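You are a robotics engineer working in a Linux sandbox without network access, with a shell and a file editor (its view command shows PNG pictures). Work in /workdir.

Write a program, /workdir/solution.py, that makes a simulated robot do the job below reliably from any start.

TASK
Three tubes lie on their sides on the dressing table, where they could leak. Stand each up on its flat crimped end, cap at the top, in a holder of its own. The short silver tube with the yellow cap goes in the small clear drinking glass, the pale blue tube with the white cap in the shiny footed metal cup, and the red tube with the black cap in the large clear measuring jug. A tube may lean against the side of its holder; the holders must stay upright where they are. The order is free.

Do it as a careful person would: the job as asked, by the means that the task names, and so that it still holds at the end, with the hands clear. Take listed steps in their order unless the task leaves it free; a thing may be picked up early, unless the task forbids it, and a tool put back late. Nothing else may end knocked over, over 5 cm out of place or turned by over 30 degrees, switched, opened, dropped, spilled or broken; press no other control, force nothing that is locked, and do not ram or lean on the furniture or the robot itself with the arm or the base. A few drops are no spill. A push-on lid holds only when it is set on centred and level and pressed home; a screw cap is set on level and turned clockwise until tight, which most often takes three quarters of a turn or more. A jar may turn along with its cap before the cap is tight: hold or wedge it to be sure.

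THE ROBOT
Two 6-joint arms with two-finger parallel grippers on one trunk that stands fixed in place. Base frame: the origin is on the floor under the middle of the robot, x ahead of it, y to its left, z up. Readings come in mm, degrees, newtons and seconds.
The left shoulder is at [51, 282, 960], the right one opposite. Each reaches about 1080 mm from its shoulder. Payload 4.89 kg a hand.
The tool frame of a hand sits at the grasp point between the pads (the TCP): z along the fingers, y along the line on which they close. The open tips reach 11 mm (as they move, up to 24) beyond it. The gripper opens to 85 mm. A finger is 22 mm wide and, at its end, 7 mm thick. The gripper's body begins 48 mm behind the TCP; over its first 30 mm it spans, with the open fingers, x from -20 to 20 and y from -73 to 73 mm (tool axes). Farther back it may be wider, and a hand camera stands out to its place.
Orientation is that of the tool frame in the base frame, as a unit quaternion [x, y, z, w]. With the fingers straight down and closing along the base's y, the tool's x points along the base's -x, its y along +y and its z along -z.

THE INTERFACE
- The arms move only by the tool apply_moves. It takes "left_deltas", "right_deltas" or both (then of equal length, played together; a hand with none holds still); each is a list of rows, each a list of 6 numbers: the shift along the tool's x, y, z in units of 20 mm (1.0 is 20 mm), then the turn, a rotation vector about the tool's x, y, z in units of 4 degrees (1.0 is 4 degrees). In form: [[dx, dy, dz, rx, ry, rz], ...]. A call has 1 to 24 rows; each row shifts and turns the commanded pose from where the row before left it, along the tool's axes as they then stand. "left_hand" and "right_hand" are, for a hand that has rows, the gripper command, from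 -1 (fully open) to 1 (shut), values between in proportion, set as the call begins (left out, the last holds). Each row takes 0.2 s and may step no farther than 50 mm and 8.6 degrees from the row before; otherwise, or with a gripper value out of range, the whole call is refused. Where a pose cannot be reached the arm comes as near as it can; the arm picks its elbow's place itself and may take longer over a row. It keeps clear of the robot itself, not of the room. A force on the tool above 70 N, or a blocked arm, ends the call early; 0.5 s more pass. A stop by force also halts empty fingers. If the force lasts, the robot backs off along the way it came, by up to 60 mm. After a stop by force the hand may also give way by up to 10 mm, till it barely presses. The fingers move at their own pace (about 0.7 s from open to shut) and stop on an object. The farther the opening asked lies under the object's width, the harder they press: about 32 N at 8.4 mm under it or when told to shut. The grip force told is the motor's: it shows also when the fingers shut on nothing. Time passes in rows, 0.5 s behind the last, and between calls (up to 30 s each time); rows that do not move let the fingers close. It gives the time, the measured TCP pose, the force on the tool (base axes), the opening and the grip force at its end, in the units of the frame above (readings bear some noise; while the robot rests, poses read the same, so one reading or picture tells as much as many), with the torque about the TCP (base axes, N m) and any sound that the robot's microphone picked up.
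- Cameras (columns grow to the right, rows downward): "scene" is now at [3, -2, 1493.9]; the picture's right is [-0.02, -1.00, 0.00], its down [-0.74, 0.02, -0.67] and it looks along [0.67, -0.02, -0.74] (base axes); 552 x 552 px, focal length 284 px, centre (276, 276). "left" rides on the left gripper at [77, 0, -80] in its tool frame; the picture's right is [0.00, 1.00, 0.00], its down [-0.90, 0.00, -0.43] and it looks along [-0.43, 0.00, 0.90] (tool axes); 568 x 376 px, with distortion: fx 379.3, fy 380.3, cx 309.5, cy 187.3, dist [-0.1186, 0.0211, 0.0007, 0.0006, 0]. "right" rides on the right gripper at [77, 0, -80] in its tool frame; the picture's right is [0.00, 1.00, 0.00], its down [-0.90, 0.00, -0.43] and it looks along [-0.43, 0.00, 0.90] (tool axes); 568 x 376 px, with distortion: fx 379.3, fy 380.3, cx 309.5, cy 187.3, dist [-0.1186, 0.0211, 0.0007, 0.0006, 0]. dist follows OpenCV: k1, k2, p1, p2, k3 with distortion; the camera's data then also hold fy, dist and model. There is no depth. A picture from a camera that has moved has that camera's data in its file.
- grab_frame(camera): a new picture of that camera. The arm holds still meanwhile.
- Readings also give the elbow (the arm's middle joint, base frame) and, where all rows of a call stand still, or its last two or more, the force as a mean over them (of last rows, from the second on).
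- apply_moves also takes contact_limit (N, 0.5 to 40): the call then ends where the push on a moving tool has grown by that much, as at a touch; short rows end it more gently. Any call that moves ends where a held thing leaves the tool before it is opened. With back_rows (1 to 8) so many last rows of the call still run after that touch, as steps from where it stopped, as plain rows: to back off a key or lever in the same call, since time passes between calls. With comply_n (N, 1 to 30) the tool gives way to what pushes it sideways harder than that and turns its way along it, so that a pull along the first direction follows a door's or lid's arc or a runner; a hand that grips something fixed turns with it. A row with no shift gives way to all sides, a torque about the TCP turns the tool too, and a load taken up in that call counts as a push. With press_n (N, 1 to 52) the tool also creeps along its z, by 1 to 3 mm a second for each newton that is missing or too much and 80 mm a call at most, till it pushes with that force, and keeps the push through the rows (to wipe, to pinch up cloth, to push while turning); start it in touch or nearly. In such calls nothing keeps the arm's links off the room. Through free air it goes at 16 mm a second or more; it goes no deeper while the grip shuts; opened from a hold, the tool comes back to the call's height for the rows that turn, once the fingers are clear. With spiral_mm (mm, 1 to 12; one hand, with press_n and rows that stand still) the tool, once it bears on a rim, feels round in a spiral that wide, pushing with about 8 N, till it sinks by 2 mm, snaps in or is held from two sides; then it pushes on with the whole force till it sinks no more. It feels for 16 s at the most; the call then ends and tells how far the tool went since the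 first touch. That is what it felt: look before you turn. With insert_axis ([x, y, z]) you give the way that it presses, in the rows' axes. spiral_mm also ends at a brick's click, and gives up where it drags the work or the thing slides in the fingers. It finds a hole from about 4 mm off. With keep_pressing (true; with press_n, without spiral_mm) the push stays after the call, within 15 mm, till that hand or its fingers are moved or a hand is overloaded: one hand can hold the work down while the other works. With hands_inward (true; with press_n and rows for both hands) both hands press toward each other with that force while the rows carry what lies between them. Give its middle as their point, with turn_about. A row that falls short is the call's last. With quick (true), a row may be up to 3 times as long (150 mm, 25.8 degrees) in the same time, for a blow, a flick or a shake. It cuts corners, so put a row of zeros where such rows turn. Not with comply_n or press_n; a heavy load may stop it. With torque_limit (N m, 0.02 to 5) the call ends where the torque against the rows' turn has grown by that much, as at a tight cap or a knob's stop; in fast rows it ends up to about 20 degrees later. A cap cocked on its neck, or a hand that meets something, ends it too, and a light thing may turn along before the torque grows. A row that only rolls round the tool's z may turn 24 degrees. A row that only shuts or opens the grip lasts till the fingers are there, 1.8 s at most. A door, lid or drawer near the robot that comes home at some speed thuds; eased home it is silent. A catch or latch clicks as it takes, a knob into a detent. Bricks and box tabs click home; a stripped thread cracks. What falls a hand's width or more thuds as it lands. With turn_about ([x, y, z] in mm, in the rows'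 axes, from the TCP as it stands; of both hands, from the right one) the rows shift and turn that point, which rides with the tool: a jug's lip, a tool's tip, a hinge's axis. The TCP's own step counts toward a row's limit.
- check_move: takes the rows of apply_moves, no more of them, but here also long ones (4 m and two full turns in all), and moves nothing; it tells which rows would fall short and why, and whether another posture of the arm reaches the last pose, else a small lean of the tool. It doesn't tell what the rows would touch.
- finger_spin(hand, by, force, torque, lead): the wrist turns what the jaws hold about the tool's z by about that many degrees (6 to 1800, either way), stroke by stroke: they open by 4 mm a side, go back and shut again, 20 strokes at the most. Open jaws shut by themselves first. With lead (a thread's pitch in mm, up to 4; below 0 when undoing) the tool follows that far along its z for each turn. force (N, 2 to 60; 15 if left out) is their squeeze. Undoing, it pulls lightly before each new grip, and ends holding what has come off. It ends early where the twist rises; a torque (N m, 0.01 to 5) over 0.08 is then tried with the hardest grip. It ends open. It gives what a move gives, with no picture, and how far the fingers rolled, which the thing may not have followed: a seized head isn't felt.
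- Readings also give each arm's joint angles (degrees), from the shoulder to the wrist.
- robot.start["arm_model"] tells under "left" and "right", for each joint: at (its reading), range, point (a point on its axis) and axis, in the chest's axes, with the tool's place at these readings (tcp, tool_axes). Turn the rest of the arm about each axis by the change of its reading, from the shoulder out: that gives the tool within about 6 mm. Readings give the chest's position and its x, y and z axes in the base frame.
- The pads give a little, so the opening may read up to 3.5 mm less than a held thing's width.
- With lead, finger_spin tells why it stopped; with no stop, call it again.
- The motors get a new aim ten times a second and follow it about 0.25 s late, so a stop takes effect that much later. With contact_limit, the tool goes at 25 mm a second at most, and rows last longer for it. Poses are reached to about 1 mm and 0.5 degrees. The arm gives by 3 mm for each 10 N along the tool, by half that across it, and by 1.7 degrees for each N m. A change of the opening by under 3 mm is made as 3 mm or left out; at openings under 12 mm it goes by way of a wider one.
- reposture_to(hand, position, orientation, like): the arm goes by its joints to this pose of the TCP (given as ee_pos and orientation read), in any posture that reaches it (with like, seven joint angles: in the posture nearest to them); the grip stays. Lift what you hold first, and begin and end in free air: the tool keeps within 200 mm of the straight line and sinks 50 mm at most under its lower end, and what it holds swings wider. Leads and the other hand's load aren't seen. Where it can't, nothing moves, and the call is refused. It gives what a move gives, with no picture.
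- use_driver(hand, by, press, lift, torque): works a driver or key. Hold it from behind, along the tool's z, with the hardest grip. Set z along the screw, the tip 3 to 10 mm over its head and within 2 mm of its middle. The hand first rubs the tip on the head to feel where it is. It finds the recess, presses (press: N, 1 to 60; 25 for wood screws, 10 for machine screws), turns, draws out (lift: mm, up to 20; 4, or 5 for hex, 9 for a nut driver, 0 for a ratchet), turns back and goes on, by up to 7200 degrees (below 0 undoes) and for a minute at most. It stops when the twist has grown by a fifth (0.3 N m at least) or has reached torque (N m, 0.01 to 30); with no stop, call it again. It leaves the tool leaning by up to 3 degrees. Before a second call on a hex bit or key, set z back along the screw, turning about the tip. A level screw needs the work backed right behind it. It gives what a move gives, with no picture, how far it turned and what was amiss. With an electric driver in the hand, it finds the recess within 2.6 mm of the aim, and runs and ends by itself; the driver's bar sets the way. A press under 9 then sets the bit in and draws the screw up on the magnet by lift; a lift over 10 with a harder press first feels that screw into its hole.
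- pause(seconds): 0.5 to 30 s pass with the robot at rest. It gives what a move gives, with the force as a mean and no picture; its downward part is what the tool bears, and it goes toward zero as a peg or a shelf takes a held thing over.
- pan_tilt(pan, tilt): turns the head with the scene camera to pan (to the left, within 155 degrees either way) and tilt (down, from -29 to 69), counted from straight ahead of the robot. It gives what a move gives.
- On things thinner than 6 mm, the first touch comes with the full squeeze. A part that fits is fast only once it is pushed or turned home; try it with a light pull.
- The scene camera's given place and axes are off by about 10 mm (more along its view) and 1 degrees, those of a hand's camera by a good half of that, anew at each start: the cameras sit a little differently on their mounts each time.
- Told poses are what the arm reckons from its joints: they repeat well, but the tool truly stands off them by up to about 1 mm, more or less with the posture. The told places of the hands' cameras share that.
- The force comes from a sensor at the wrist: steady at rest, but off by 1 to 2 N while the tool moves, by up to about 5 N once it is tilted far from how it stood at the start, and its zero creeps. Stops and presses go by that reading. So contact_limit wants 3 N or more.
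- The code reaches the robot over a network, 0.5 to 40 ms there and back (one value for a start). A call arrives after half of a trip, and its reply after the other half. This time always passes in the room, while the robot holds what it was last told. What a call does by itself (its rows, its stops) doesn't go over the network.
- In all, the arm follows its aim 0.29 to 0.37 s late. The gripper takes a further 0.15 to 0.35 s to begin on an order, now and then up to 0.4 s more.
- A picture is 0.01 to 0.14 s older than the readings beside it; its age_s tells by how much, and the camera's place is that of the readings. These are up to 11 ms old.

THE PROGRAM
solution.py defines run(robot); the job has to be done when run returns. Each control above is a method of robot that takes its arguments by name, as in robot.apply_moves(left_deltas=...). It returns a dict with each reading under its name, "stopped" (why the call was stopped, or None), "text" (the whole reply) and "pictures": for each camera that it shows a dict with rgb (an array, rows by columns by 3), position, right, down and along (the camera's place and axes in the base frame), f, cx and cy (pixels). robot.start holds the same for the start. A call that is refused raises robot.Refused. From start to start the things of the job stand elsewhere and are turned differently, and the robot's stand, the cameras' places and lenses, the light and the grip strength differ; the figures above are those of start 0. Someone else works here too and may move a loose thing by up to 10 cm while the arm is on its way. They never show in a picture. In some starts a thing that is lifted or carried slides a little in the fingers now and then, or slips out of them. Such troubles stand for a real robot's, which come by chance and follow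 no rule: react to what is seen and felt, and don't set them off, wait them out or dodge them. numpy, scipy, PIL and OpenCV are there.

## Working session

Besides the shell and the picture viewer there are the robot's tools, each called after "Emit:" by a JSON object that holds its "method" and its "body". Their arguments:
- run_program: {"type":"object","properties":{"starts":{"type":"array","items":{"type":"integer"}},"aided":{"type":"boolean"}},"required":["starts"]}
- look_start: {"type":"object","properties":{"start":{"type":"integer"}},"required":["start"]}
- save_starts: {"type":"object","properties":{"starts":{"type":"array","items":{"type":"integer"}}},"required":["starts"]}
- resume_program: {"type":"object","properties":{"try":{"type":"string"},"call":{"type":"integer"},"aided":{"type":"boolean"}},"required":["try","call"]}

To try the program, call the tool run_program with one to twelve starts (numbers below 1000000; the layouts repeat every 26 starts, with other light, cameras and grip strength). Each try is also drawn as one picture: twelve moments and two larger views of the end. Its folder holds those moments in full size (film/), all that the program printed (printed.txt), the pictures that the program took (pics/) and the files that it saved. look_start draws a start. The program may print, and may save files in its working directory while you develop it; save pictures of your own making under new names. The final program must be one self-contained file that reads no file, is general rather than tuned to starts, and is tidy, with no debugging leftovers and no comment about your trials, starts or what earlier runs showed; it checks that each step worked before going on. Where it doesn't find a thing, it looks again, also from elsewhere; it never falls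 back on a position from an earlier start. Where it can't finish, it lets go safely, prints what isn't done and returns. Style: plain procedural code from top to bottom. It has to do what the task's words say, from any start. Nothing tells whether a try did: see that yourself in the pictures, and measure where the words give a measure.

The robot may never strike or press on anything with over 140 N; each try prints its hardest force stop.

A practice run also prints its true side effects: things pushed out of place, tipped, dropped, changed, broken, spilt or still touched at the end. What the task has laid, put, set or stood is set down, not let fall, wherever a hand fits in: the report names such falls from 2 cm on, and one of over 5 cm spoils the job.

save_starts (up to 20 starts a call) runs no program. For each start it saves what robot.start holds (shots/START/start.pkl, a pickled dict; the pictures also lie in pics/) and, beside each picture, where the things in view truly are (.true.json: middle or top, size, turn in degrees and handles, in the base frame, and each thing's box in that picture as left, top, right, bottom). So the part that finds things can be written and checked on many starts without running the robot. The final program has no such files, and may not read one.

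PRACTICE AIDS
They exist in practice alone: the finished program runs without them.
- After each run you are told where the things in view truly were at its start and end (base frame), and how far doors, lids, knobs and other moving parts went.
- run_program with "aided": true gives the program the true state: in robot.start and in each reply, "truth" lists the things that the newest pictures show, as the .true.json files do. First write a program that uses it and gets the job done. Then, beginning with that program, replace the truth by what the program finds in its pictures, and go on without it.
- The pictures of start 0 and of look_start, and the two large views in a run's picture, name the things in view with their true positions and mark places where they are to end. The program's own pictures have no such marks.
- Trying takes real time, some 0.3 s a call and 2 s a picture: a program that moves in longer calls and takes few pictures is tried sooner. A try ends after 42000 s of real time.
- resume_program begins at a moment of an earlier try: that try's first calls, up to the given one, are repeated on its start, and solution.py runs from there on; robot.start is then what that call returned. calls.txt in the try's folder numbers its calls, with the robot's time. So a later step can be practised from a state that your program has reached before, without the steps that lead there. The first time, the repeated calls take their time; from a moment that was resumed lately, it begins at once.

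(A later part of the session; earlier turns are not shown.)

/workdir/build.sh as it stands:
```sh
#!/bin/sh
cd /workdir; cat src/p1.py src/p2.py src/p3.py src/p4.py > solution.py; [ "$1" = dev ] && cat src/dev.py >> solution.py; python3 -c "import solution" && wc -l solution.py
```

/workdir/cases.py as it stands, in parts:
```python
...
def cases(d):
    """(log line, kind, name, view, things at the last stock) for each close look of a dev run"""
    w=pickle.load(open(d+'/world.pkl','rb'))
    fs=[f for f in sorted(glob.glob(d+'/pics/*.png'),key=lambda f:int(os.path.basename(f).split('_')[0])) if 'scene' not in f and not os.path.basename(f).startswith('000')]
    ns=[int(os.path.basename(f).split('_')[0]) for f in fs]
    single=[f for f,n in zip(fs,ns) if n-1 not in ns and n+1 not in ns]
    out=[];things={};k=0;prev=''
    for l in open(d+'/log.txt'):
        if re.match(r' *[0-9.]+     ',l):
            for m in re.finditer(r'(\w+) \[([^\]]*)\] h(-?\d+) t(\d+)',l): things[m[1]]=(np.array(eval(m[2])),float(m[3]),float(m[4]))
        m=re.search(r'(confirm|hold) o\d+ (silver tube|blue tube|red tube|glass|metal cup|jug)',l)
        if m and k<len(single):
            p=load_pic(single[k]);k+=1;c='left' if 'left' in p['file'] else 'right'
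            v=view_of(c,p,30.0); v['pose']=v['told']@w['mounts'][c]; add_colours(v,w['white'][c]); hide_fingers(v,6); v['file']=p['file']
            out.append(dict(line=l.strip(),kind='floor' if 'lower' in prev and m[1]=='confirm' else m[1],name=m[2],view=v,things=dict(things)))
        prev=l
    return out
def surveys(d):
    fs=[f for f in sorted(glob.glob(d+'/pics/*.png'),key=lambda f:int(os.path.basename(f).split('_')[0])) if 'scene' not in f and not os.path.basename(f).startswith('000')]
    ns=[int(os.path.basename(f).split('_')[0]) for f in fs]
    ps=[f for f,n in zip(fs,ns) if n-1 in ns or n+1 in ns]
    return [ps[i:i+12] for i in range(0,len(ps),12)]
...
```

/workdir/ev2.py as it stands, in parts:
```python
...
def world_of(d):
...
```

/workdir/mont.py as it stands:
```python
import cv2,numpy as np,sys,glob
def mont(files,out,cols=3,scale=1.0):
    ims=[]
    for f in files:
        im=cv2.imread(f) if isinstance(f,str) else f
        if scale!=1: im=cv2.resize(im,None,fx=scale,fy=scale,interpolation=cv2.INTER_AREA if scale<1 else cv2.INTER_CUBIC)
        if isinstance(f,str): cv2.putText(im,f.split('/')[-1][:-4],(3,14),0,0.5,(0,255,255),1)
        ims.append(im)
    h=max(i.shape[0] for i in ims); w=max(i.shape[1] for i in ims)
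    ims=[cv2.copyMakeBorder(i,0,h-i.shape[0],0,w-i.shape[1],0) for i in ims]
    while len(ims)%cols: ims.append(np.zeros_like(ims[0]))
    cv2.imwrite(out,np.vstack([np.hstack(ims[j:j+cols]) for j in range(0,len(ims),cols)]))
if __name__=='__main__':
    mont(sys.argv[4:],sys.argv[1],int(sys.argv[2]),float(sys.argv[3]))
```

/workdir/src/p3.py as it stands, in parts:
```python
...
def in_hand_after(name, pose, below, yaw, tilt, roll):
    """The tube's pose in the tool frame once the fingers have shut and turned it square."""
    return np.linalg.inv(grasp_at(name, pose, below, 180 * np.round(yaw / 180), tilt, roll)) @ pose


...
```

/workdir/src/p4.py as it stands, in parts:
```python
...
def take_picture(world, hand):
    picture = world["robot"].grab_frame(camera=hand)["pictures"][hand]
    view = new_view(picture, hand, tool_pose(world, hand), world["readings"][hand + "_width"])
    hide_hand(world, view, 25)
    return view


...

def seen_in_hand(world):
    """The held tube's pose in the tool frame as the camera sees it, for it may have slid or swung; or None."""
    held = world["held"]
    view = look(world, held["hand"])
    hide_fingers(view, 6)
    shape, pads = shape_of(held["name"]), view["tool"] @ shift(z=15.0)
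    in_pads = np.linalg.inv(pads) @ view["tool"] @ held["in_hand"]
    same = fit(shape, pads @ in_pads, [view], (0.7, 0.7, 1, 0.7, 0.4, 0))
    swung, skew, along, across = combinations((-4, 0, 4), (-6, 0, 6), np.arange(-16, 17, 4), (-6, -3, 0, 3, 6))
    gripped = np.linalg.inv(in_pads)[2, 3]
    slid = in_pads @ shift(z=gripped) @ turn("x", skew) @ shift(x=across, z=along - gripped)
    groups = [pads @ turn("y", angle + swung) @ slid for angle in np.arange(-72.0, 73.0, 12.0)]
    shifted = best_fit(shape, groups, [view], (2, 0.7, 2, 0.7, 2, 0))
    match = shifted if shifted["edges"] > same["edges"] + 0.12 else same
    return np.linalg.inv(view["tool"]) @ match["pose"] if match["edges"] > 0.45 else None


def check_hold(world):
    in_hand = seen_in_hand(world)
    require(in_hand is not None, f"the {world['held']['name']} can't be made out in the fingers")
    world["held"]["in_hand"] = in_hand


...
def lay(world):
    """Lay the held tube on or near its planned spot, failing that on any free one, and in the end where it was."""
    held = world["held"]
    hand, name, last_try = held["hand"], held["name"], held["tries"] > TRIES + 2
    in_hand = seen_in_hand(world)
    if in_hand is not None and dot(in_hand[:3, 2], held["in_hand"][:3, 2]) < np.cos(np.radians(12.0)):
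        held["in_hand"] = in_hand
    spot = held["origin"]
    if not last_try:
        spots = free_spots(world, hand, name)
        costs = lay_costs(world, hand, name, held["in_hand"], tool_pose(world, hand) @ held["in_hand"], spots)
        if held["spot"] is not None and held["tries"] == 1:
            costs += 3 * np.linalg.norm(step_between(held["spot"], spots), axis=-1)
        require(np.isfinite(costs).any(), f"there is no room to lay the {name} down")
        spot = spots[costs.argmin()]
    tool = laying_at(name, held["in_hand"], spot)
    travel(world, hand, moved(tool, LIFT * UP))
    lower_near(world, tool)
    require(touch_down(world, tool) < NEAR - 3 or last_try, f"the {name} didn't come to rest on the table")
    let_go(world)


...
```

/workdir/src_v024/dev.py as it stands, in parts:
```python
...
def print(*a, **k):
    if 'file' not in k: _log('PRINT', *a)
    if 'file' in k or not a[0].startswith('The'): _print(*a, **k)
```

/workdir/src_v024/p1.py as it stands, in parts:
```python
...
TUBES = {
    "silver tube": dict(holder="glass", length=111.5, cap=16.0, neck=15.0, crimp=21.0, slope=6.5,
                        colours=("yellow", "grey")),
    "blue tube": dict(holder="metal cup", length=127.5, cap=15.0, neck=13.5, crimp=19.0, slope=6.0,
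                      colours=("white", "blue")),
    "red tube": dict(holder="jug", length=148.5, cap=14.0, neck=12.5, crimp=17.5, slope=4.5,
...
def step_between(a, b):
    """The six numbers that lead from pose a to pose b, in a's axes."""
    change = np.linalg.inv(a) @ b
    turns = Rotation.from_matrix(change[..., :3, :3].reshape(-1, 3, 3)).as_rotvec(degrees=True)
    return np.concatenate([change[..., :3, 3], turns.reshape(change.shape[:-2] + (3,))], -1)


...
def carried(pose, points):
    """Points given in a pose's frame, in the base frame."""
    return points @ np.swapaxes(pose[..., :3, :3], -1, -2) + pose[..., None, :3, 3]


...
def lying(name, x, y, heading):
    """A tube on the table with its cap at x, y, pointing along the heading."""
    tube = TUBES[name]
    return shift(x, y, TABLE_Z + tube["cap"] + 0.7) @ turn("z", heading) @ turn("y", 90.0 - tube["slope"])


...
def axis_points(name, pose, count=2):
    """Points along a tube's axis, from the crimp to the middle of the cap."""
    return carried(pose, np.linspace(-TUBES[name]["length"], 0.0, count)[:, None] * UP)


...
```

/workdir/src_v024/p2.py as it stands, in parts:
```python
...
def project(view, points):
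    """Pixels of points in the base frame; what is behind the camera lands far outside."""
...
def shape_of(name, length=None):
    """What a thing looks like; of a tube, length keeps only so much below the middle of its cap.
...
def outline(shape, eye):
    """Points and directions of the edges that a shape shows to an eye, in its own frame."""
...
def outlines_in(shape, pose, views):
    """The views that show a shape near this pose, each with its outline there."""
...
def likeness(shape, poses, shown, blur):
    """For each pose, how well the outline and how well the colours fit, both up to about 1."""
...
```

View /workdir/v/m.png

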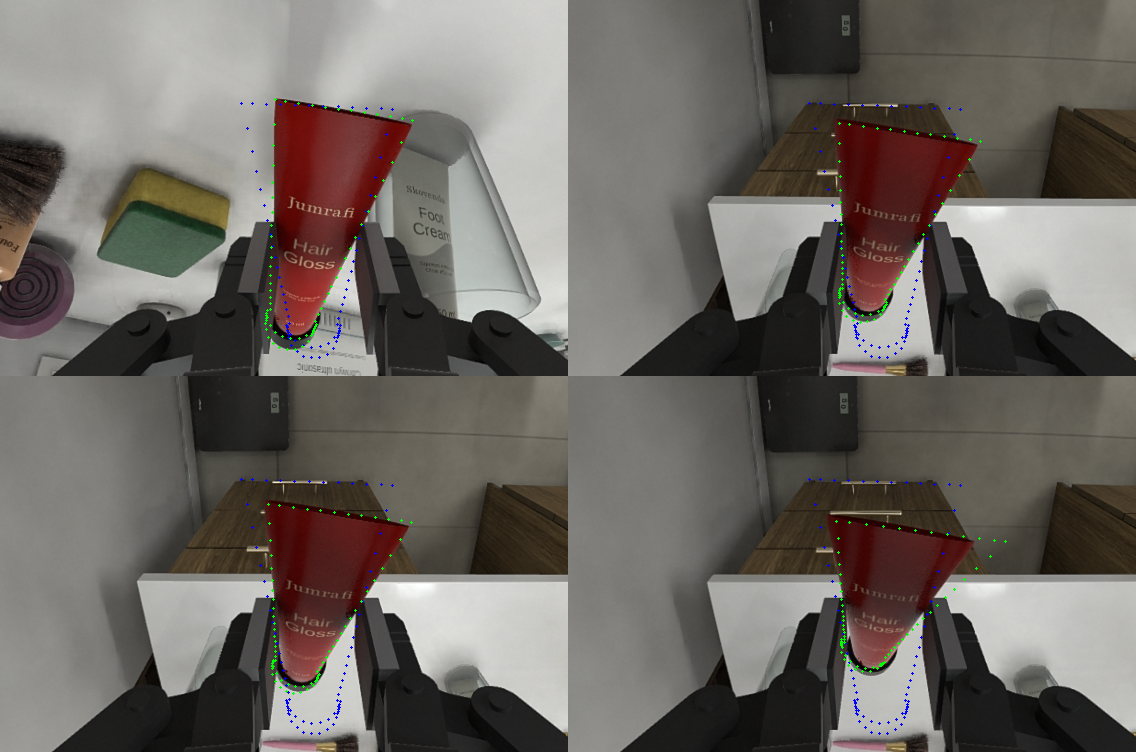

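```bash
cd /workdir && cp src_v024/p3.py src/p3.py && sed -i 's|    tool = laying_at(name, held\["in_hand"\], spot)|    tool = spot @ np.linalg.inv(held["in_hand"])|' src/p4.py && diff src_v024/p4.py src/p4.py; cat > e11.py <<'EOF'
# old against new in-hand fit on the saved pictures of dev runs
from cases import *
import ev2
from mont import mont
src=open('src_v024/p4.py').read(); exec(src[src.index('def seen_in_hand'):src.index('def check_hold')].replace('seen_in_hand','old_seen'),ev2.__dict__)
FULL={n[:3]:n for n in TUBES}
ims=[];N=0
for d in sorted(glob.glob('runs/017_*')+glob.glob('runs/018_*')+glob.glob('runs/023_*'))[int(sys.argv[1])::2]:
    try: C=iter([c for c in cases(d) if c['kind']=='hold'])
    except Exception as e: print(d,e); continue
    w=world_of(d); prior=None
    for l in open(d+'/log.txt'):
        m=re.search(r"PLAN \('(\w+ tube)', '(\w+)', (\[[^\]]*\])",l)
        if m: name,hand,grip=m[1],m[2],eval(m[3]); prior=in_hand_after(name,lying(name,0,0,0),*grip)
        if ' hold o' in l:
            c=next(C,None)
            if c is None: break
            v=c['view']; v['opening']=float(l.split(' w ')[-1]); ev2.look=lambda world,h: v
            w['held']=dict(hand=hand,name=name,in_hand=prior); N+=1
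            a,b=ev2.old_seen(w),seen_in_hand(w)
            def tip(p): return axis_points(name,p)
            diff=None if a is None or b is None else np.linalg.norm(tip(a)-tip(b),axis=1).max()
            if diff is None and (a is None)!=(b is None) or diff is not None and diff>3:
                sh=shape_of(name); im=np.ascontiguousarray(v['rgb'][:,:,::-1]); es=[]
                for pose,col in ((a,(255,0,0)),(b,(0,255,0))):
                    if pose is None: es.append(None); continue
                    P=v['tool']@pose; es.append(round(float(likeness(sh,P[None],outlines_in(sh,P,[v]),0)[0][0]),2)); pts,_=outline(sh,(np.linalg.inv(P)@v['pose'])[:3,3])
                    for u in project(v,carried(P,pts)): cv2.circle(im,(int(u[0]),int(u[1])),2,col,-1)
                print(d[5:],name,grip,'diff',diff and round(diff),es,[None if p is None else step_between(prior,p).round().astype(int).tolist() for p in (a,b)],flush=True)
                ims.append(im[:,130:480])
            if b is not None: prior=b
print(N,'pictures')
if ims: mont(ims[:12],'v/m%s.png'%sys.argv[1],4)
EOF
export OMP_NUM_THREADS=1; (python3 e11.py 0 > v/a.txt 2>&1 & python3 e11.py 1 > v/b.txt 2>&1; wait); cat v/a.txt v/b.txt
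```

```text
225,227c225,228
<     swung, along, across = combinations((-4, 0, 4), np.arange(-16, 17, 4), (-6, -3, 0, 3, 6))
<     groups = [pads @ turn("y", angle + swung) @ in_pads @ shift(x=across, z=along)
<               for angle in np.arange(-72.0, 73.0, 12.0)]
---
>     swung, skew, along, across = combinations((-4, 0, 4), (-6, 0, 6), np.arange(-16, 17, 4), (-6, -3, 0, 3, 6))
>     gripped = np.linalg.inv(in_pads)[2, 3]
>     slid = in_pads @ shift(z=gripped) @ turn("x", skew) @ shift(x=across, z=along - gripped)
>     groups = [pads @ turn("y", angle + swung) @ slid for angle in np.arange(-72.0, 73.0, 12.0)]
322c323
<     """Lay the held tube on its planned spot, failing that on a free one, and in the end back where it came from."""
---
>     """Lay the held tube on or near its planned spot, failing that on any free one, and in the end where it was."""
330,331c331
<         planned = held["spot"] is not None and held["tries"] == 1
<         spots = held["spot"][None] if planned else free_spots(world, hand, name)
---
>         spots = free_spots(world, hand, name)
332a333,334
>         if held["spot"] is not None and held["tries"] == 1:
>             costs += 3 * np.linalg.norm(step_between(held["spot"], spots), axis=-1)
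111 pictures
017_start106 red tube [90.0, 8.0, 30.0, 0.0] diff 101 [0.54, 0.82] [[-89, -1, -38, 1, -62, 0], [1, -12, 5, 8, -2, 0]]
023_start222 blue tube [90.0, 0.0, -6.0, 0.0] diff 3 [0.77, 0.74] [[20, 0, 1, 0, 3, 0], [17, 0, 1, 0, 2, 0]]
023_start975895 silver tube [3.0, -8.0, -48.0, -10.0] diff 3 [0.67, 0.81] [[0, -3, -1, -5, 0, 0], [3, -2, -1, -6, 2, 1]]
106 pictures
```

```bash
cd /workdir && awk 'length>120{print FILENAME": "FNR": "length}' src/p[1-4].py; ./build.sh && cp solution.py solution_final_c.py && grep -n "_wrap\|pickle\|open(\|truth" solution.py
```

```text
1229 solution.py
```

Emit:
{"method": "run_program", "body": {"starts": [550370,329229,125060,140544,343603,956979,748330,920586,132621,172733]}}

```text
start 550370: the program ran to its end; ended at 496 s after 231 calls; force stops 0; side effects: none; picture: runs/025_start550370/film.png
truly, at the start (base frame, mm): foot cream tube middle [685.0, 154.0, 830.0], turned 64.0 degrees; rinse cup top [778.0, -172.0, 826.0], turned -105.0 degrees; hand cream tube middle [900.0, 312.0, 829.0], turned 156.0 degrees; tumbler top [763.0, 319.0, 834.0], turned 172.0 degrees; hair gloss tube middle [794.0, -240.0, 829.0], turned -59.0 degrees; jug top [750.0, -542.0, 824.0], turned -178.0 degrees; foot cream cap middle [636.0, 177.0, 837.0], turned 64.0 degrees; rinsing glass middle [778.0, -172.0, 868.0], turned -105.0 degrees; toothbrush tumbler middle [763.0, 319.0, 871.0], turned 172.0 degrees; hair gloss cap middle [857.0, -203.0, 835.0], turned -59.0 degrees
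truly, at the end (base frame, mm): foot cream tube middle [789.0, -170.0, 882.0], turned -80.0 degrees; rinse cup top [778.0, -172.0, 826.0], turned -105.0 degrees; hand cream tube middle [761.0, 331.0, 898.0], turned -180.0 degrees; tumbler top [763.0, 319.0, 834.0], turned 172.0 degrees; hair gloss tube middle [775.0, -530.0, 898.0], turned -68.0 degrees; jug top [750.0, -542.0, 824.0], turned -178.0 degrees; hand cream cap middle [761.0, 341.0, 961.0], turned -180.0 degrees
truly, parts that move: towel warmer door turns from 0 (shut) to 80 (open) degrees: -0 at the start, -0 to -0 on the way, -0 at the end; towel warmer switch turns from -10 (shut) to 10 (open) degrees: -10 at the start, -10 to -10 on the way, -10 at the end; cleaner start button slides from 0 (shut) to 3 (open) mm: -0 at the start, -0 to -0 on the way, -0 at the end; top left table drawer slides from 0 (shut) to 380 (open) mm: 0 at the start, 0 to 0 on the way, 0 at the end; top right table drawer slides from 0 (shut) to 380 (open) mm: 0 at the start, 0 to 0 on the way, 0 at the end
The silver tube stands in the glass.
The blue tube stands in the metal cup.
The red tube stands in the jug.

start 329229: the program ran to its end; ended at 609 s after 272 calls; force stops 0; side effects: none; picture: runs/025_start329229/film.png
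truly, at the start (base frame, mm): foot cream tube middle [927.0, 114.0, 830.0], turned 105.0 degrees; rinse cup top [880.0, -236.0, 826.0], turned 97.0 degrees; hand cream tube middle [930.0, 291.0, 829.0], turned 70.0 degrees; tumbler top [802.0, 95.0, 834.0], turned -58.0 degrees; hair gloss tube middle [857.0, -12.0, 829.0], turned 142.0 degrees; jug top [821.0, -535.0, 824.0], turned -52.0 degrees; toothbrush tumbler middle [802.0, 95.0, 871.0], turned -58.0 degrees; foot cream cap middle [874.0, 100.0, 837.0], turned 105.0 degrees; rinsing glass middle [880.0, -236.0, 868.0], turned 97.0 degrees; hand cream cap middle [989.0, 270.0, 836.0], turned 70.0 degrees
truly, at the end (base frame, mm): foot cream tube middle [884.0, -225.0, 882.0], turned -9.0 degrees; rinse cup top [880.0, -236.0, 826.0], turned 97.0 degrees; hand cream tube middle [801.0, 83.0, 898.0], turned -1.0 degrees; tumbler top [802.0, 95.0, 834.0], turned -58.0 degrees; hair gloss tube middle [843.0, -537.0, 897.0], turned 80.0 degrees; jug top [821.0, -535.0, 824.0], turned -52.0 degrees; light switch middle [461.0, -812.0, 1174.0], turned to 6.0 degrees (shut -6.0, open 6.0)
truly, parts that move: towel warmer switch turns from -10 (shut) to 10 (open) degrees: -10 at the start, -10 to -10 on the way, -10 at the end; towel warmer door turns from 0 (shut) to 80 (open) degrees: -0 at the start, -0 to -0 on the way, -0 at the end; top left table drawer slides from 0 (shut) to 380 (open) mm: 0 at the start, 0 to 0 on the way, 0 at the end; cleaner start button slides from 0 (shut) to 3 (open) mm: -0 at the start, -0 to -0 on the way, -0 at the end; light switch turns from -6 (shut) to 6 (open) degrees: 6 at the start, 6 to 6 on the way, 6 at the end; top right table drawer slides from 0 (shut)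 to 380 (open) mm: 0 at the start, 0 to 0 on the way, 0 at the end
The silver tube stands in the glass.
The blue tube stands in the metal cup.
The red tube stands in the jug.

start 125060: the program ran to its end; ended at 594 s after 267 calls; force stops 0; side effects: none; picture: runs/025_start125060/film.png
truly, at the start (base frame, mm): foot cream tube middle [793.0, 73.0, 830.0], turned 81.0 degrees; rinse cup top [895.0, -73.0, 826.0], turned -108.0 degrees; hand cream tube middle [905.0, 268.0, 829.0], turned -99.0 degrees; tumbler top [759.0, 362.0, 834.0], turned -9.0 degrees; hair gloss tube middle [744.0, -195.0, 829.0], turned 88.0 degrees; jug top [709.0, -395.0, 824.0], turned 6.0 degrees; measuring jug middle [724.0, -394.0, 892.0], turned 6.0 degrees; hair gloss cap middle [817.0, -198.0, 834.0], turned 88.0 degrees; toothbrush tumbler middle [759.0, 362.0, 871.0], turned -9.0 degrees; rinsing glass middle [895.0, -73.0, 868.0], turned -108.0 degrees; makeup brush middle [930.0, -370.0, 836.0], turned 90.0 degrees; sponge middle [940.0, -210.0, 836.0]
truly, at the end (base frame, mm): foot cream tube middle [906.0, -78.0, 882.0], turned 60.0 degrees; rinse cup top [895.0, -73.0, 826.0], turned -108.0 degrees; hand cream tube middle [769.0, 355.0, 898.0], turned -128.0 degrees; tumbler top [759.0, 362.0, 834.0], turned -9.0 degrees; hair gloss tube middle [729.0, -407.0, 898.0], turned -127.0 degrees; night light middle [532.0, 779.0, 1218.0], turned -90.0 degrees; hair gloss cap middle [745.0, -418.0, 969.0], turned -127.0 degrees; measuring jug middle [724.0, -394.0, 892.0], turned 6.0 degrees; hand cream cap middle [778.0, 349.0, 961.0], turned -128.0 degrees
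truly, parts that move: towel warmer door turns from 0 (shut) to 80 (open) degrees: -0 at the start, -0 to -0 on the way, -0 at the end; towel warmer switch turns from -10 (shut) to 10 (open) degrees: -10 at the start, -10 to -10 on the way, -10 at the end; cleaner start button slides from 0 (shut) to 3 (open) mm: -0 at the start, -0 to -0 on the way, -0 at the end; top left table drawer slides from 0 (shut) to 380 (open) mm: 0 at the start, 0 to 0 on the way, 0 at the end; ultrasonic cleaner lid turns from 0 (shut) to 100 (open) degrees: -0 at the start, -0 to -0 on the way, -0 at the end; top right table drawer slides from 0 (shut) to 380 (open) mm: 0 at the start, 0 to 0 on the way, 0 at the end
Looking again: the red tube slipped out of the fingers.
The silver tube stands in the glass.
The blue tube stands in the metal cup.
The red tube stands in the jug.

start 140544: the program ran to its end; ended at 530 s after 237 calls; force stops 0; side effects: none; picture: runs/025_start140544/film.png
truly, at the start (base frame, mm): foot cream tube middle [892.0, 93.0, 830.0], turned 90.0 degrees; rinse cup top [781.0, 99.0, 826.0], turned -28.0 degrees; hand cream tube middle [829.0, 175.0, 829.0], turned 105.0 degrees; tumbler top [748.0, 445.0, 834.0], turned 51.0 degrees; hair gloss tube middle [743.0, -16.0, 829.0], turned 30.0 degrees; jug top [795.0, -381.0, 824.0], turned -11.0 degrees; measuring jug middle [809.0, -384.0, 892.0], turned -11.0 degrees; toothbrush tumbler middle [748.0, 445.0, 871.0], turned 51.0 degrees; hand cream cap middle [769.0, 158.0, 836.0], turned 105.0 degrees; rinsing glass middle [781.0, 99.0, 868.0], turned -28.0 degrees; hair gloss cap middle [707.0, 48.0, 834.0], turned 30.0 degrees; foot cream cap middle [837.0, 92.0, 837.0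], turned 90.0 degrees
truly, at the end (base frame, mm): foot cream tube middle [784.0, 110.0, 882.0], turned -19.0 degrees; rinse cup top [781.0, 99.0, 826.0], turned -28.0 degrees; hand cream tube middle [762.0, 448.0, 899.0], turned -77.0 degrees; tumbler top [748.0, 445.0, 834.0], turned 51.0 degrees; hair gloss tube middle [808.0, -361.0, 898.0], turned -32.0 degrees; jug top [795.0, -381.0, 824.0], turned -11.0 degrees; hand cream cap middle [767.0, 449.0, 962.0], turned -77.0 degrees
truly, parts that move: top left table drawer slides from 0 (shut) to 380 (open) mm: 0 at the start, 0 to 0 on the way, 0 at the end; top right table drawer slides from 0 (shut) to 380 (open) mm: 0 at the start, 0 to 0 on the way, 0 at the end; towel warmer switch turns from -10 (shut) to 10 (open) degrees: -10 at the start, -10 to -10 on the way, -10 at the end; towel warmer door turns from 0 (shut) to 80 (open) degrees: -0 at the start, -0 to -0 on the way, -0 at the end; cleaner start button slides from 0 (shut) to 3 (open) mm: -0 at the start, -0 to -0 on the way, -0 at the end; ultrasonic cleaner lid turns from 0 (shut) to 100 (open) degrees: -0 at the start, -0 to -0 on the way, -0 at the end
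The silver tube stands in the glass.
The blue tube stands in the metal cup.
The red tube stands in the jug.

start 343603: the program ran to its end; ended at 413 s after 195 calls; force stops 0; side effects: none; picture: runs/025_start343603/film.png
truly, at the start (base frame, mm): foot cream tube middle [709.0, -46.0, 830.0], turned 116.0 degrees; rinse cup top [914.0, -109.0, 826.0], turned -146.0 degrees; hand cream tube middle [764.0, 64.0, 829.0], turned 120.0 degrees; tumbler top [806.0, 526.0, 834.0], turned -157.0 degrees; hair gloss tube middle [832.0, -314.0, 829.0], turned -95.0 degrees; jug top [734.0, -510.0, 824.0], turned 67.0 degrees; measuring jug middle [740.0, -497.0, 892.0], turned 67.0 degrees; foot cream cap middle [660.0, -70.0, 837.0], turned 116.0 degrees; hand cream cap middle [710.0, 33.0, 836.0], turned 120.0 degrees; hair gloss cap middle [905.0, -320.0, 834.0], turned -95.0 degrees
truly, at the end (base frame, mm): foot cream tube middle [926.0, -111.0, 882.0], turned -100.0 degrees; rinse cup top [914.0, -109.0, 826.0], turned -147.0 degrees; hand cream tube middle [815.0, 536.0, 899.0], turned -50.0 degrees; tumbler top [806.0, 526.0, 834.0], turned -157.0 degrees; hair gloss tube middle [757.0, -497.0, 898.0], turned -59.0 degrees; jug top [734.0, -510.0, 824.0], turned 67.0 degrees; hair gloss cap middle [772.0, -489.0, 970.0], turned -59.0 degrees
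truly, parts that move: towel warmer door turns from 0 (shut) to 80 (open) degrees: -0 at the start, -0 to -0 on the way, -0 at the end; cleaner start button slides from 0 (shut) to 3 (open) mm: -0 at the start, -0 to -0 on the way, -0 at the end; towel warmer switch turns from -10 (shut) to 10 (open) degrees: -10 at the start, -10 to -10 on the way, -10 at the end; ultrasonic cleaner lid turns from 0 (shut) to 100 (open) degrees: -0 at the start, -0 to -0 on the way, -0 at the end; top left table drawer slides from 0 (shut) to 380 (open) mm: 0 at the start, 0 to 0 on the way, 0 at the end; top right table drawer slides from 0 (shut) to 380 (open) mm: 0 at the start, 0 to 0 on the way, 0 at the end
The silver tube stands in the glass.
The blue tube stands in the metal cup.
The red tube stands in the jug.

start 956979: the program ran to its end; ended at 874 s after 397 calls; force stops 0; side effects: none; picture: runs/025_start956979/film.png
truly, at the start (base frame, mm): foot cream tube middle [699.0, 224.0, 830.0], turned 6.0 degrees; rinse cup top [845.0, 128.0, 826.0], turned 14.0 degrees; hand cream tube middle [950.0, 232.0, 832.0], turned -123.0 degrees; tumbler top [769.0, 507.0, 834.0], turned -178.0 degrees; hair gloss tube middle [761.0, -24.0, 829.0], turned -78.0 degrees; jug top [828.0, -149.0, 824.0], turned 67.0 degrees; foot cream cap middle [692.0, 279.0, 837.0], turned 6.0 degrees; measuring jug middle [834.0, -136.0, 892.0], turned 67.0 degrees; toothbrush tumbler middle [769.0, 507.0, 871.0], turned -178.0 degrees; hair gloss cap middle [833.0, -7.0, 835.0], turned -78.0 degrees; rinsing glass middle [845.0, 128.0, 868.0], turned 14.0 degrees
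truly, at the end (base frame, mm): foot cream tube middle [854.0, 135.0, 882.0], turned -63.0 degrees; rinse cup top [845.0, 128.0, 826.0], turned 14.0 degrees; hand cream tube middle [782.0, 505.0, 899.0], turned -102.0 degrees; tumbler top [769.0, 507.0, 834.0], turned -178.0 degrees; hair gloss tube middle [852.0, -147.0, 898.0], turned 97.0 degrees; jug top [828.0, -149.0, 824.0], turned 67.0 degrees; night light middle [582.0, 829.0, 1218.0], turned -90.0 degrees; hand cream cap middle [790.0, 504.0, 961.0], turned -102.0 degrees
truly, parts that move: towel warmer door turns from 0 (shut) to 80 (open) degrees: -0 at the start, -0 to -0 on the way, -0 at the end; top left table drawer slides from 0 (shut) to 380 (open) mm: 0 at the start, 0 to 0 on the way, 0 at the end; towel warmer switch turns from -10 (shut) to 10 (open) degrees: -10 at the start, -10 to -10 on the way, -10 at the end; cleaner start button slides from 0 (shut) to 3 (open) mm: -0 at the start, -0 to -0 on the way, -0 at the end; ultrasonic cleaner lid turns from 0 (shut) to 100 (open) degrees: -0 at the start, -0 to -0 on the way, -0 at the end; top right table drawer slides from 0 (shut) to 380 (open) mm: 0 at the start, 0 to 0 on the way, 0 at the end
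Looking again: the red tube slipped out of the fingers.
Looking again: the red tube slipped out of the fingers.
Looking again: the red tube slipped out of the fingers.
Looking again: the red tube slipped out of the fingers.
Looking again: the red tube slipped out of the fingers.
The silver tube stands in the glass.
The blue tube stands in the metal cup.
The red tube stands in the jug.

start 748330: the program ran to its end; ended at 621 s after 291 calls; force stops 0; side effects: none; picture: runs/025_start748330/film.png
truly, at the start (base frame, mm): foot cream tube middle [775.0, -40.0, 830.0], turned 152.0 degrees; rinse cup top [633.0, -265.0, 826.0], turned 96.0 degrees; hand cream tube middle [663.0, 244.0, 829.0], turned -10.0 degrees; tumbler top [822.0, 246.0, 834.0], turned -151.0 degrees; hair gloss tube middle [697.0, -123.0, 829.0], turned -131.0 degrees; jug top [706.0, -467.0, 824.0], turned -175.0 degrees; rinsing glass middle [633.0, -265.0, 868.0], turned 96.0 degrees; measuring jug middle [691.0, -468.0, 892.0], turned -175.0 degrees; hair gloss cap middle [752.0, -172.0, 835.0], turned -131.0 degrees; hand cream cap middle [675.0, 306.0, 836.0], turned -10.0 degrees; toothbrush tumbler middle [822.0, 246.0, 871.0], turned -151.0 degrees; foot cream cap middle [748.0, -88.0, 837.0], turned 152.0 degrees; sponge middle [940.0, -260.0, 836.0]; makeup brush middle [930.0, -420.0, 836.0], turned 90.0 degrees; foundation cap middle [1000.0, -355.0, 897.0], turned -70.0 degrees; electric toothbrush middle [1000.0, -170.0, 935.0], turned 0.0 degrees
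truly, at the end (base frame, mm): foot cream tube middle [635.0, -276.0, 882.0], turned -180.0 degrees; rinse cup top [633.0, -265.0, 826.0], turned 95.0 degrees; hand cream tube middle [833.0, 252.0, 898.0], turned -58.0 degrees; tumbler top [822.0, 246.0, 834.0], turned -151.0 degrees; hair gloss tube middle [693.0, -486.0, 898.0], turned 150.0 degrees; jug top [706.0, -467.0, 824.0], turned -175.0 degrees; hair gloss cap middle [684.0, -504.0, 969.0], turned 150.0 degrees; foot cream cap middle [635.0, -287.0, 936.0], turned -180.0 degrees; measuring jug middle [691.0, -468.0, 892.0], turned -175.0 degrees; rinsing glass middle [633.0, -265.0, 868.0], turned 95.0 degrees
truly, parts that move: towel warmer door turns from 0 (shut) to 80 (open) degrees: -0 at the start, -0 to -0 on the way, -0 at the end; towel warmer switch turns from -10 (shut) to 10 (open) degrees: -10 at the start, -10 to -10 on the way, -10 at the end; cleaner start button slides from 0 (shut) to 3 (open) mm: -0 at the start, -0 to -0 on the way, -0 at the end; top left table drawer slides from 0 (shut) to 380 (open) mm: 0 at the start, 0 to 0 on the way, 0 at the end; middle left table drawer slides from 0 (shut) to 380 (open) mm: -0 at the start, -0 to -0 on the way, -0 at the end; top right table drawer slides from 0 (shut) to 380 (open) mm: 0 at the start, 0 to 0 on the way, 0 at the end
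Looking again: the red tube slipped out of the fingers.
Looking again: the red tube slipped out of the fingers.
Looking again: the silver tube slipped out of the fingers.
Looking again: the silver tube slipped out of the fingers.
The silver tube stands in the glass.
The blue tube stands in the metal cup.
The red tube stands in the jug.

start 920586: the program ran to its end; ended at 499 s after 230 calls; force stops 0; side effects: none; picture: runs/025_start920586/film.png
truly, at the start (base frame, mm): foot cream tube middle [864.0, 235.0, 830.0], turned -25.0 degrees; rinse cup top [793.0, 21.0, 826.0], turned -19.0 degrees; hand cream tube middle [820.0, 320.0, 829.0], turned 108.0 degrees; tumbler top [983.0, 306.0, 834.0], turned 30.0 degrees; hair gloss tube middle [864.0, -90.0, 829.0], turned 33.0 degrees; jug top [795.0, -440.0, 824.0], turned 97.0 degrees; foot cream cap middle [839.0, 186.0, 837.0], turned -25.0 degrees; rinsing glass middle [793.0, 21.0, 868.0], turned -19.0 degrees; hand cream cap middle [880.0, 340.0, 836.0], turned 108.0 degrees; hair gloss cap middle [824.0, -28.0, 834.0], turned 33.0 degrees; toothbrush tumbler middle [983.0, 306.0, 871.0], turned 30.0 degrees
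truly, at the end (base frame, mm): foot cream tube middle [791.0, 9.0, 882.0], turned -2.0 degrees; rinse cup top [793.0, 21.0, 826.0], turned -19.0 degrees; hand cream tube middle [994.0, 313.0, 898.0], turned 116.0 degrees; tumbler top [983.0, 306.0, 834.0], turned 30.0 degrees; hair gloss tube middle [806.0, -463.0, 897.0], turned -151.0 degrees; jug top [795.0, -440.0, 824.0], turned 97.0 degrees
truly, parts that move: cleaner start button slides from 0 (shut) to 3 (open) mm: -0 at the start, -0 to -0 on the way, -0 at the end; towel warmer switch turns from -10 (shut) to 10 (open) degrees: -10 at the start, -10 to -10 on the way, -10 at the end; top left table drawer slides from 0 (shut) to 380 (open) mm: 0 at the start, 0 to 0 on the way, 0 at the end; towel warmer door turns from 0 (shut) to 80 (open) degrees: -0 at the start, -0 to -0 on the way, -0 at the end; top right table drawer slides from 0 (shut) to 380 (open) mm: 0 at the start, 0 to 0 on the way, 0 at the end
The silver tube stands in the glass.
The blue tube stands in the metal cup.
The red tube stands in the jug.

start 132621: the program ran to its end; ended at 522 s after 237 calls; force stops 0; side effects: none; picture: runs/025_start132621/film.png
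truly, at the start (base frame, mm): foot cream tube middle [744.0, 136.0, 830.0], turned 28.0 degrees; rinse cup top [809.0, -51.0, 826.0], turned -26.0 degrees; hand cream tube middle [887.0, 259.0, 829.0], turned -65.0 degrees; tumbler top [903.0, 160.0, 834.0], turned 89.0 degrees; hair gloss tube middle [788.0, -194.0, 829.0], turned -119.0 degrees; jug top [853.0, -354.0, 824.0], turned -91.0 degrees; foot cream cap middle [717.0, 183.0, 837.0], turned 28.0 degrees; measuring jug middle [853.0, -369.0, 892.0], turned -91.0 degrees; rinsing glass middle [809.0, -51.0, 868.0], turned -26.0 degrees; hair gloss cap middle [852.0, -230.0, 834.0], turned -119.0 degrees
truly, at the end (base frame, mm): foot cream tube middle [820.0, -47.0, 882.0], turned -75.0 degrees; rinse cup top [809.0, -51.0, 826.0], turned -26.0 degrees; hand cream tube middle [913.0, 167.0, 898.0], turned -50.0 degrees; tumbler top [903.0, 160.0, 834.0], turned 89.0 degrees; hair gloss tube middle [860.0, -377.0, 898.0], turned -157.0 degrees; jug top [853.0, -354.0, 824.0], turned -91.0 degrees; night light middle [582.0, 779.0, 1218.0], turned -90.0 degrees
truly, parts that move: towel warmer door turns from 0 (shut) to 80 (open) degrees: -0 at the start, -0 to -0 on the way, -0 at the end; top left table drawer slides from 0 (shut) to 380 (open) mm: 0 at the start, 0 to 0 on the way, 0 at the end; towel warmer switch turns from -10 (shut) to 10 (open) degrees: -10 at the start, -10 to -10 on the way, -10 at the end; cleaner start button slides from 0 (shut) to 3 (open) mm: -0 at the start, -0 to -0 on the way, -0 at the end; middle left table drawer slides from 0 (shut) to 380 (open) mm: -0 at the start, -0 to -0 on the way, -0 at the end; ultrasonic cleaner lid turns from 0 (shut) to 100 (open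) degrees: -0 at the start, -0 to -0 on the way, -0 at the end; top right table drawer slides from 0 (shut) to 380 (open) mm: 0 at the start, 0 to 0 on the way, 0 at the end; hair dryer switch slides from 0 (shut) to 12 (open) mm: -0 at the start, -0 to -0 on the way, -0 at the end
The silver tube stands in the glass.
The blue tube stands in the metal cup.
The red tube stands in the jug.

start 172733: the program ran to its end; ended at 475 s after 227 calls; force stops 0; side effects: none; picture: runs/025_start172733/film.png
truly, at the start (base frame, mm): foot cream tube middle [990.0, 108.0, 830.0], turned -41.0 degrees; rinse cup top [872.0, -120.0, 826.0], turned -25.0 degrees; hand cream tube middle [821.0, 217.0, 829.0], turned -120.0 degrees; tumbler top [890.0, 561.0, 834.0], turned 57.0 degrees; hair gloss tube middle [816.0, -227.0, 829.0], turned -50.0 degrees; jug top [860.0, -533.0, 824.0], turned 105.0 degrees; hand cream cap middle [767.0, 247.0, 836.0], turned -120.0 degrees; rinsing glass middle [872.0, -120.0, 868.0], turned -25.0 degrees; hair gloss cap middle [873.0, -180.0, 835.0], turned -50.0 degrees; toothbrush tumbler middle [890.0, 561.0, 871.0], turned 57.0 degrees
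truly, at the end (base frame, mm): foot cream tube middle [884.0, -122.0, 882.0], turned -121.0 degrees; rinse cup top [874.0, -118.0, 826.0], turned -26.0 degrees; hand cream tube middle [893.0, 574.0, 899.0], turned 157.0 degrees; tumbler top [890.0, 561.0, 834.0], turned 57.0 degrees; hair gloss tube middle [871.0, -557.0, 897.0], turned 29.0 degrees; jug top [860.0, -533.0, 824.0], turned 105.0 degrees
truly, parts that move: top left table drawer slides from 0 (shut) to 380 (open) mm: 0 at the start, 0 to 0 on the way, 0 at the end; towel warmer switch turns from -10 (shut) to 10 (open) degrees: -10 at the start, -10 to -10 on the way, -10 at the end; towel warmer door turns from 0 (shut) to 80 (open) degrees: -0 at the start, -0 to -0 on the way, -0 at the end; top right table drawer slides from 0 (shut) to 380 (open) mm: 0 at the start, 0 to 0 on the way, 0 at the end; cleaner start button slides from 0 (shut) to 3 (open) mm: -0 at the start, -0 to -0 on the way, -0 at the end; ultrasonic cleaner lid turns from 0 (shut) to 100 (open) degrees: -0 at the start, -0 to -0 on the way, -0 at the end
Looking again: the red tube slipped out of the fingers.
The silver tube stands in the glass.
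The blue tube stands in the metal cup.
The red tube stands in the jug.
```

```bash
cd /workdir && cmp solution.py solution_final_c.py && python3 - <<'EOF'
from cases import *
from mont import mont
for d in ('runs/025_start956979','runs/025_start748330'):
    fs=[f for f in sorted(glob.glob(d+'/pics/*.png'),key=lambda f:int(os.path.basename(f).split('_')[0])) if 'scene' not in f and not os.path.basename(f).startswith('000')]
    ns=[int(os.path.basename(f).split('_')[0]) for f in fs]
    single=[f for f,n in zip(fs,ns) if n-1 not in ns and n+1 not in ns]
    print([os.path.basename(f)[:-4] for f in single]); print([os.path.basename(s[0])[:3] for s in surveys(d)])
    if d.endswith('956979'):
        ims=[]
        for f in single:
            im=cv2.resize(cv2.imread(f),None,fx=0.45,fy=0.45); cv2.putText(im,os.path.basename(f)[:-4],(3,14),0,0.5,(0,0,255),1); ims.append(im)
        mont(ims,'v/m.png',6)
EOF
```

```text
['026_left', '029_left', '035_left', '038_left', '040_left', '045_left', '078_left', '081_left', '088_left', '123_left', '125_left', '132_left', '136_left', '138_left', '143_left', '174_left', '176_left', '211_left', '213_left', '248_left', '250_left', '256_left', '284_left', '286_left', '318_left', '320_left', '354_left', '356_left', '362_left', '396_right', '398_right', '405_right', '408_right', '410_right', '415_right']
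['002', '054', '101', '151', '188', '225', '263', '297', '332', '375', '422']
['026_left', '029_left', '038_left', '040_left', '043_left', '048_left', '083_right', '086_right', '122_right', '124_right', '159_right', '161_right', '169_right', '171_right', '174_right', '179_right', '211_left', '213_left', '249_left', '251_left', '286_right', '288_right', '295_right', '297_right', '299_right', '304_right']
['002', '059', '099', '137', '188', '226', '264', '312']
```

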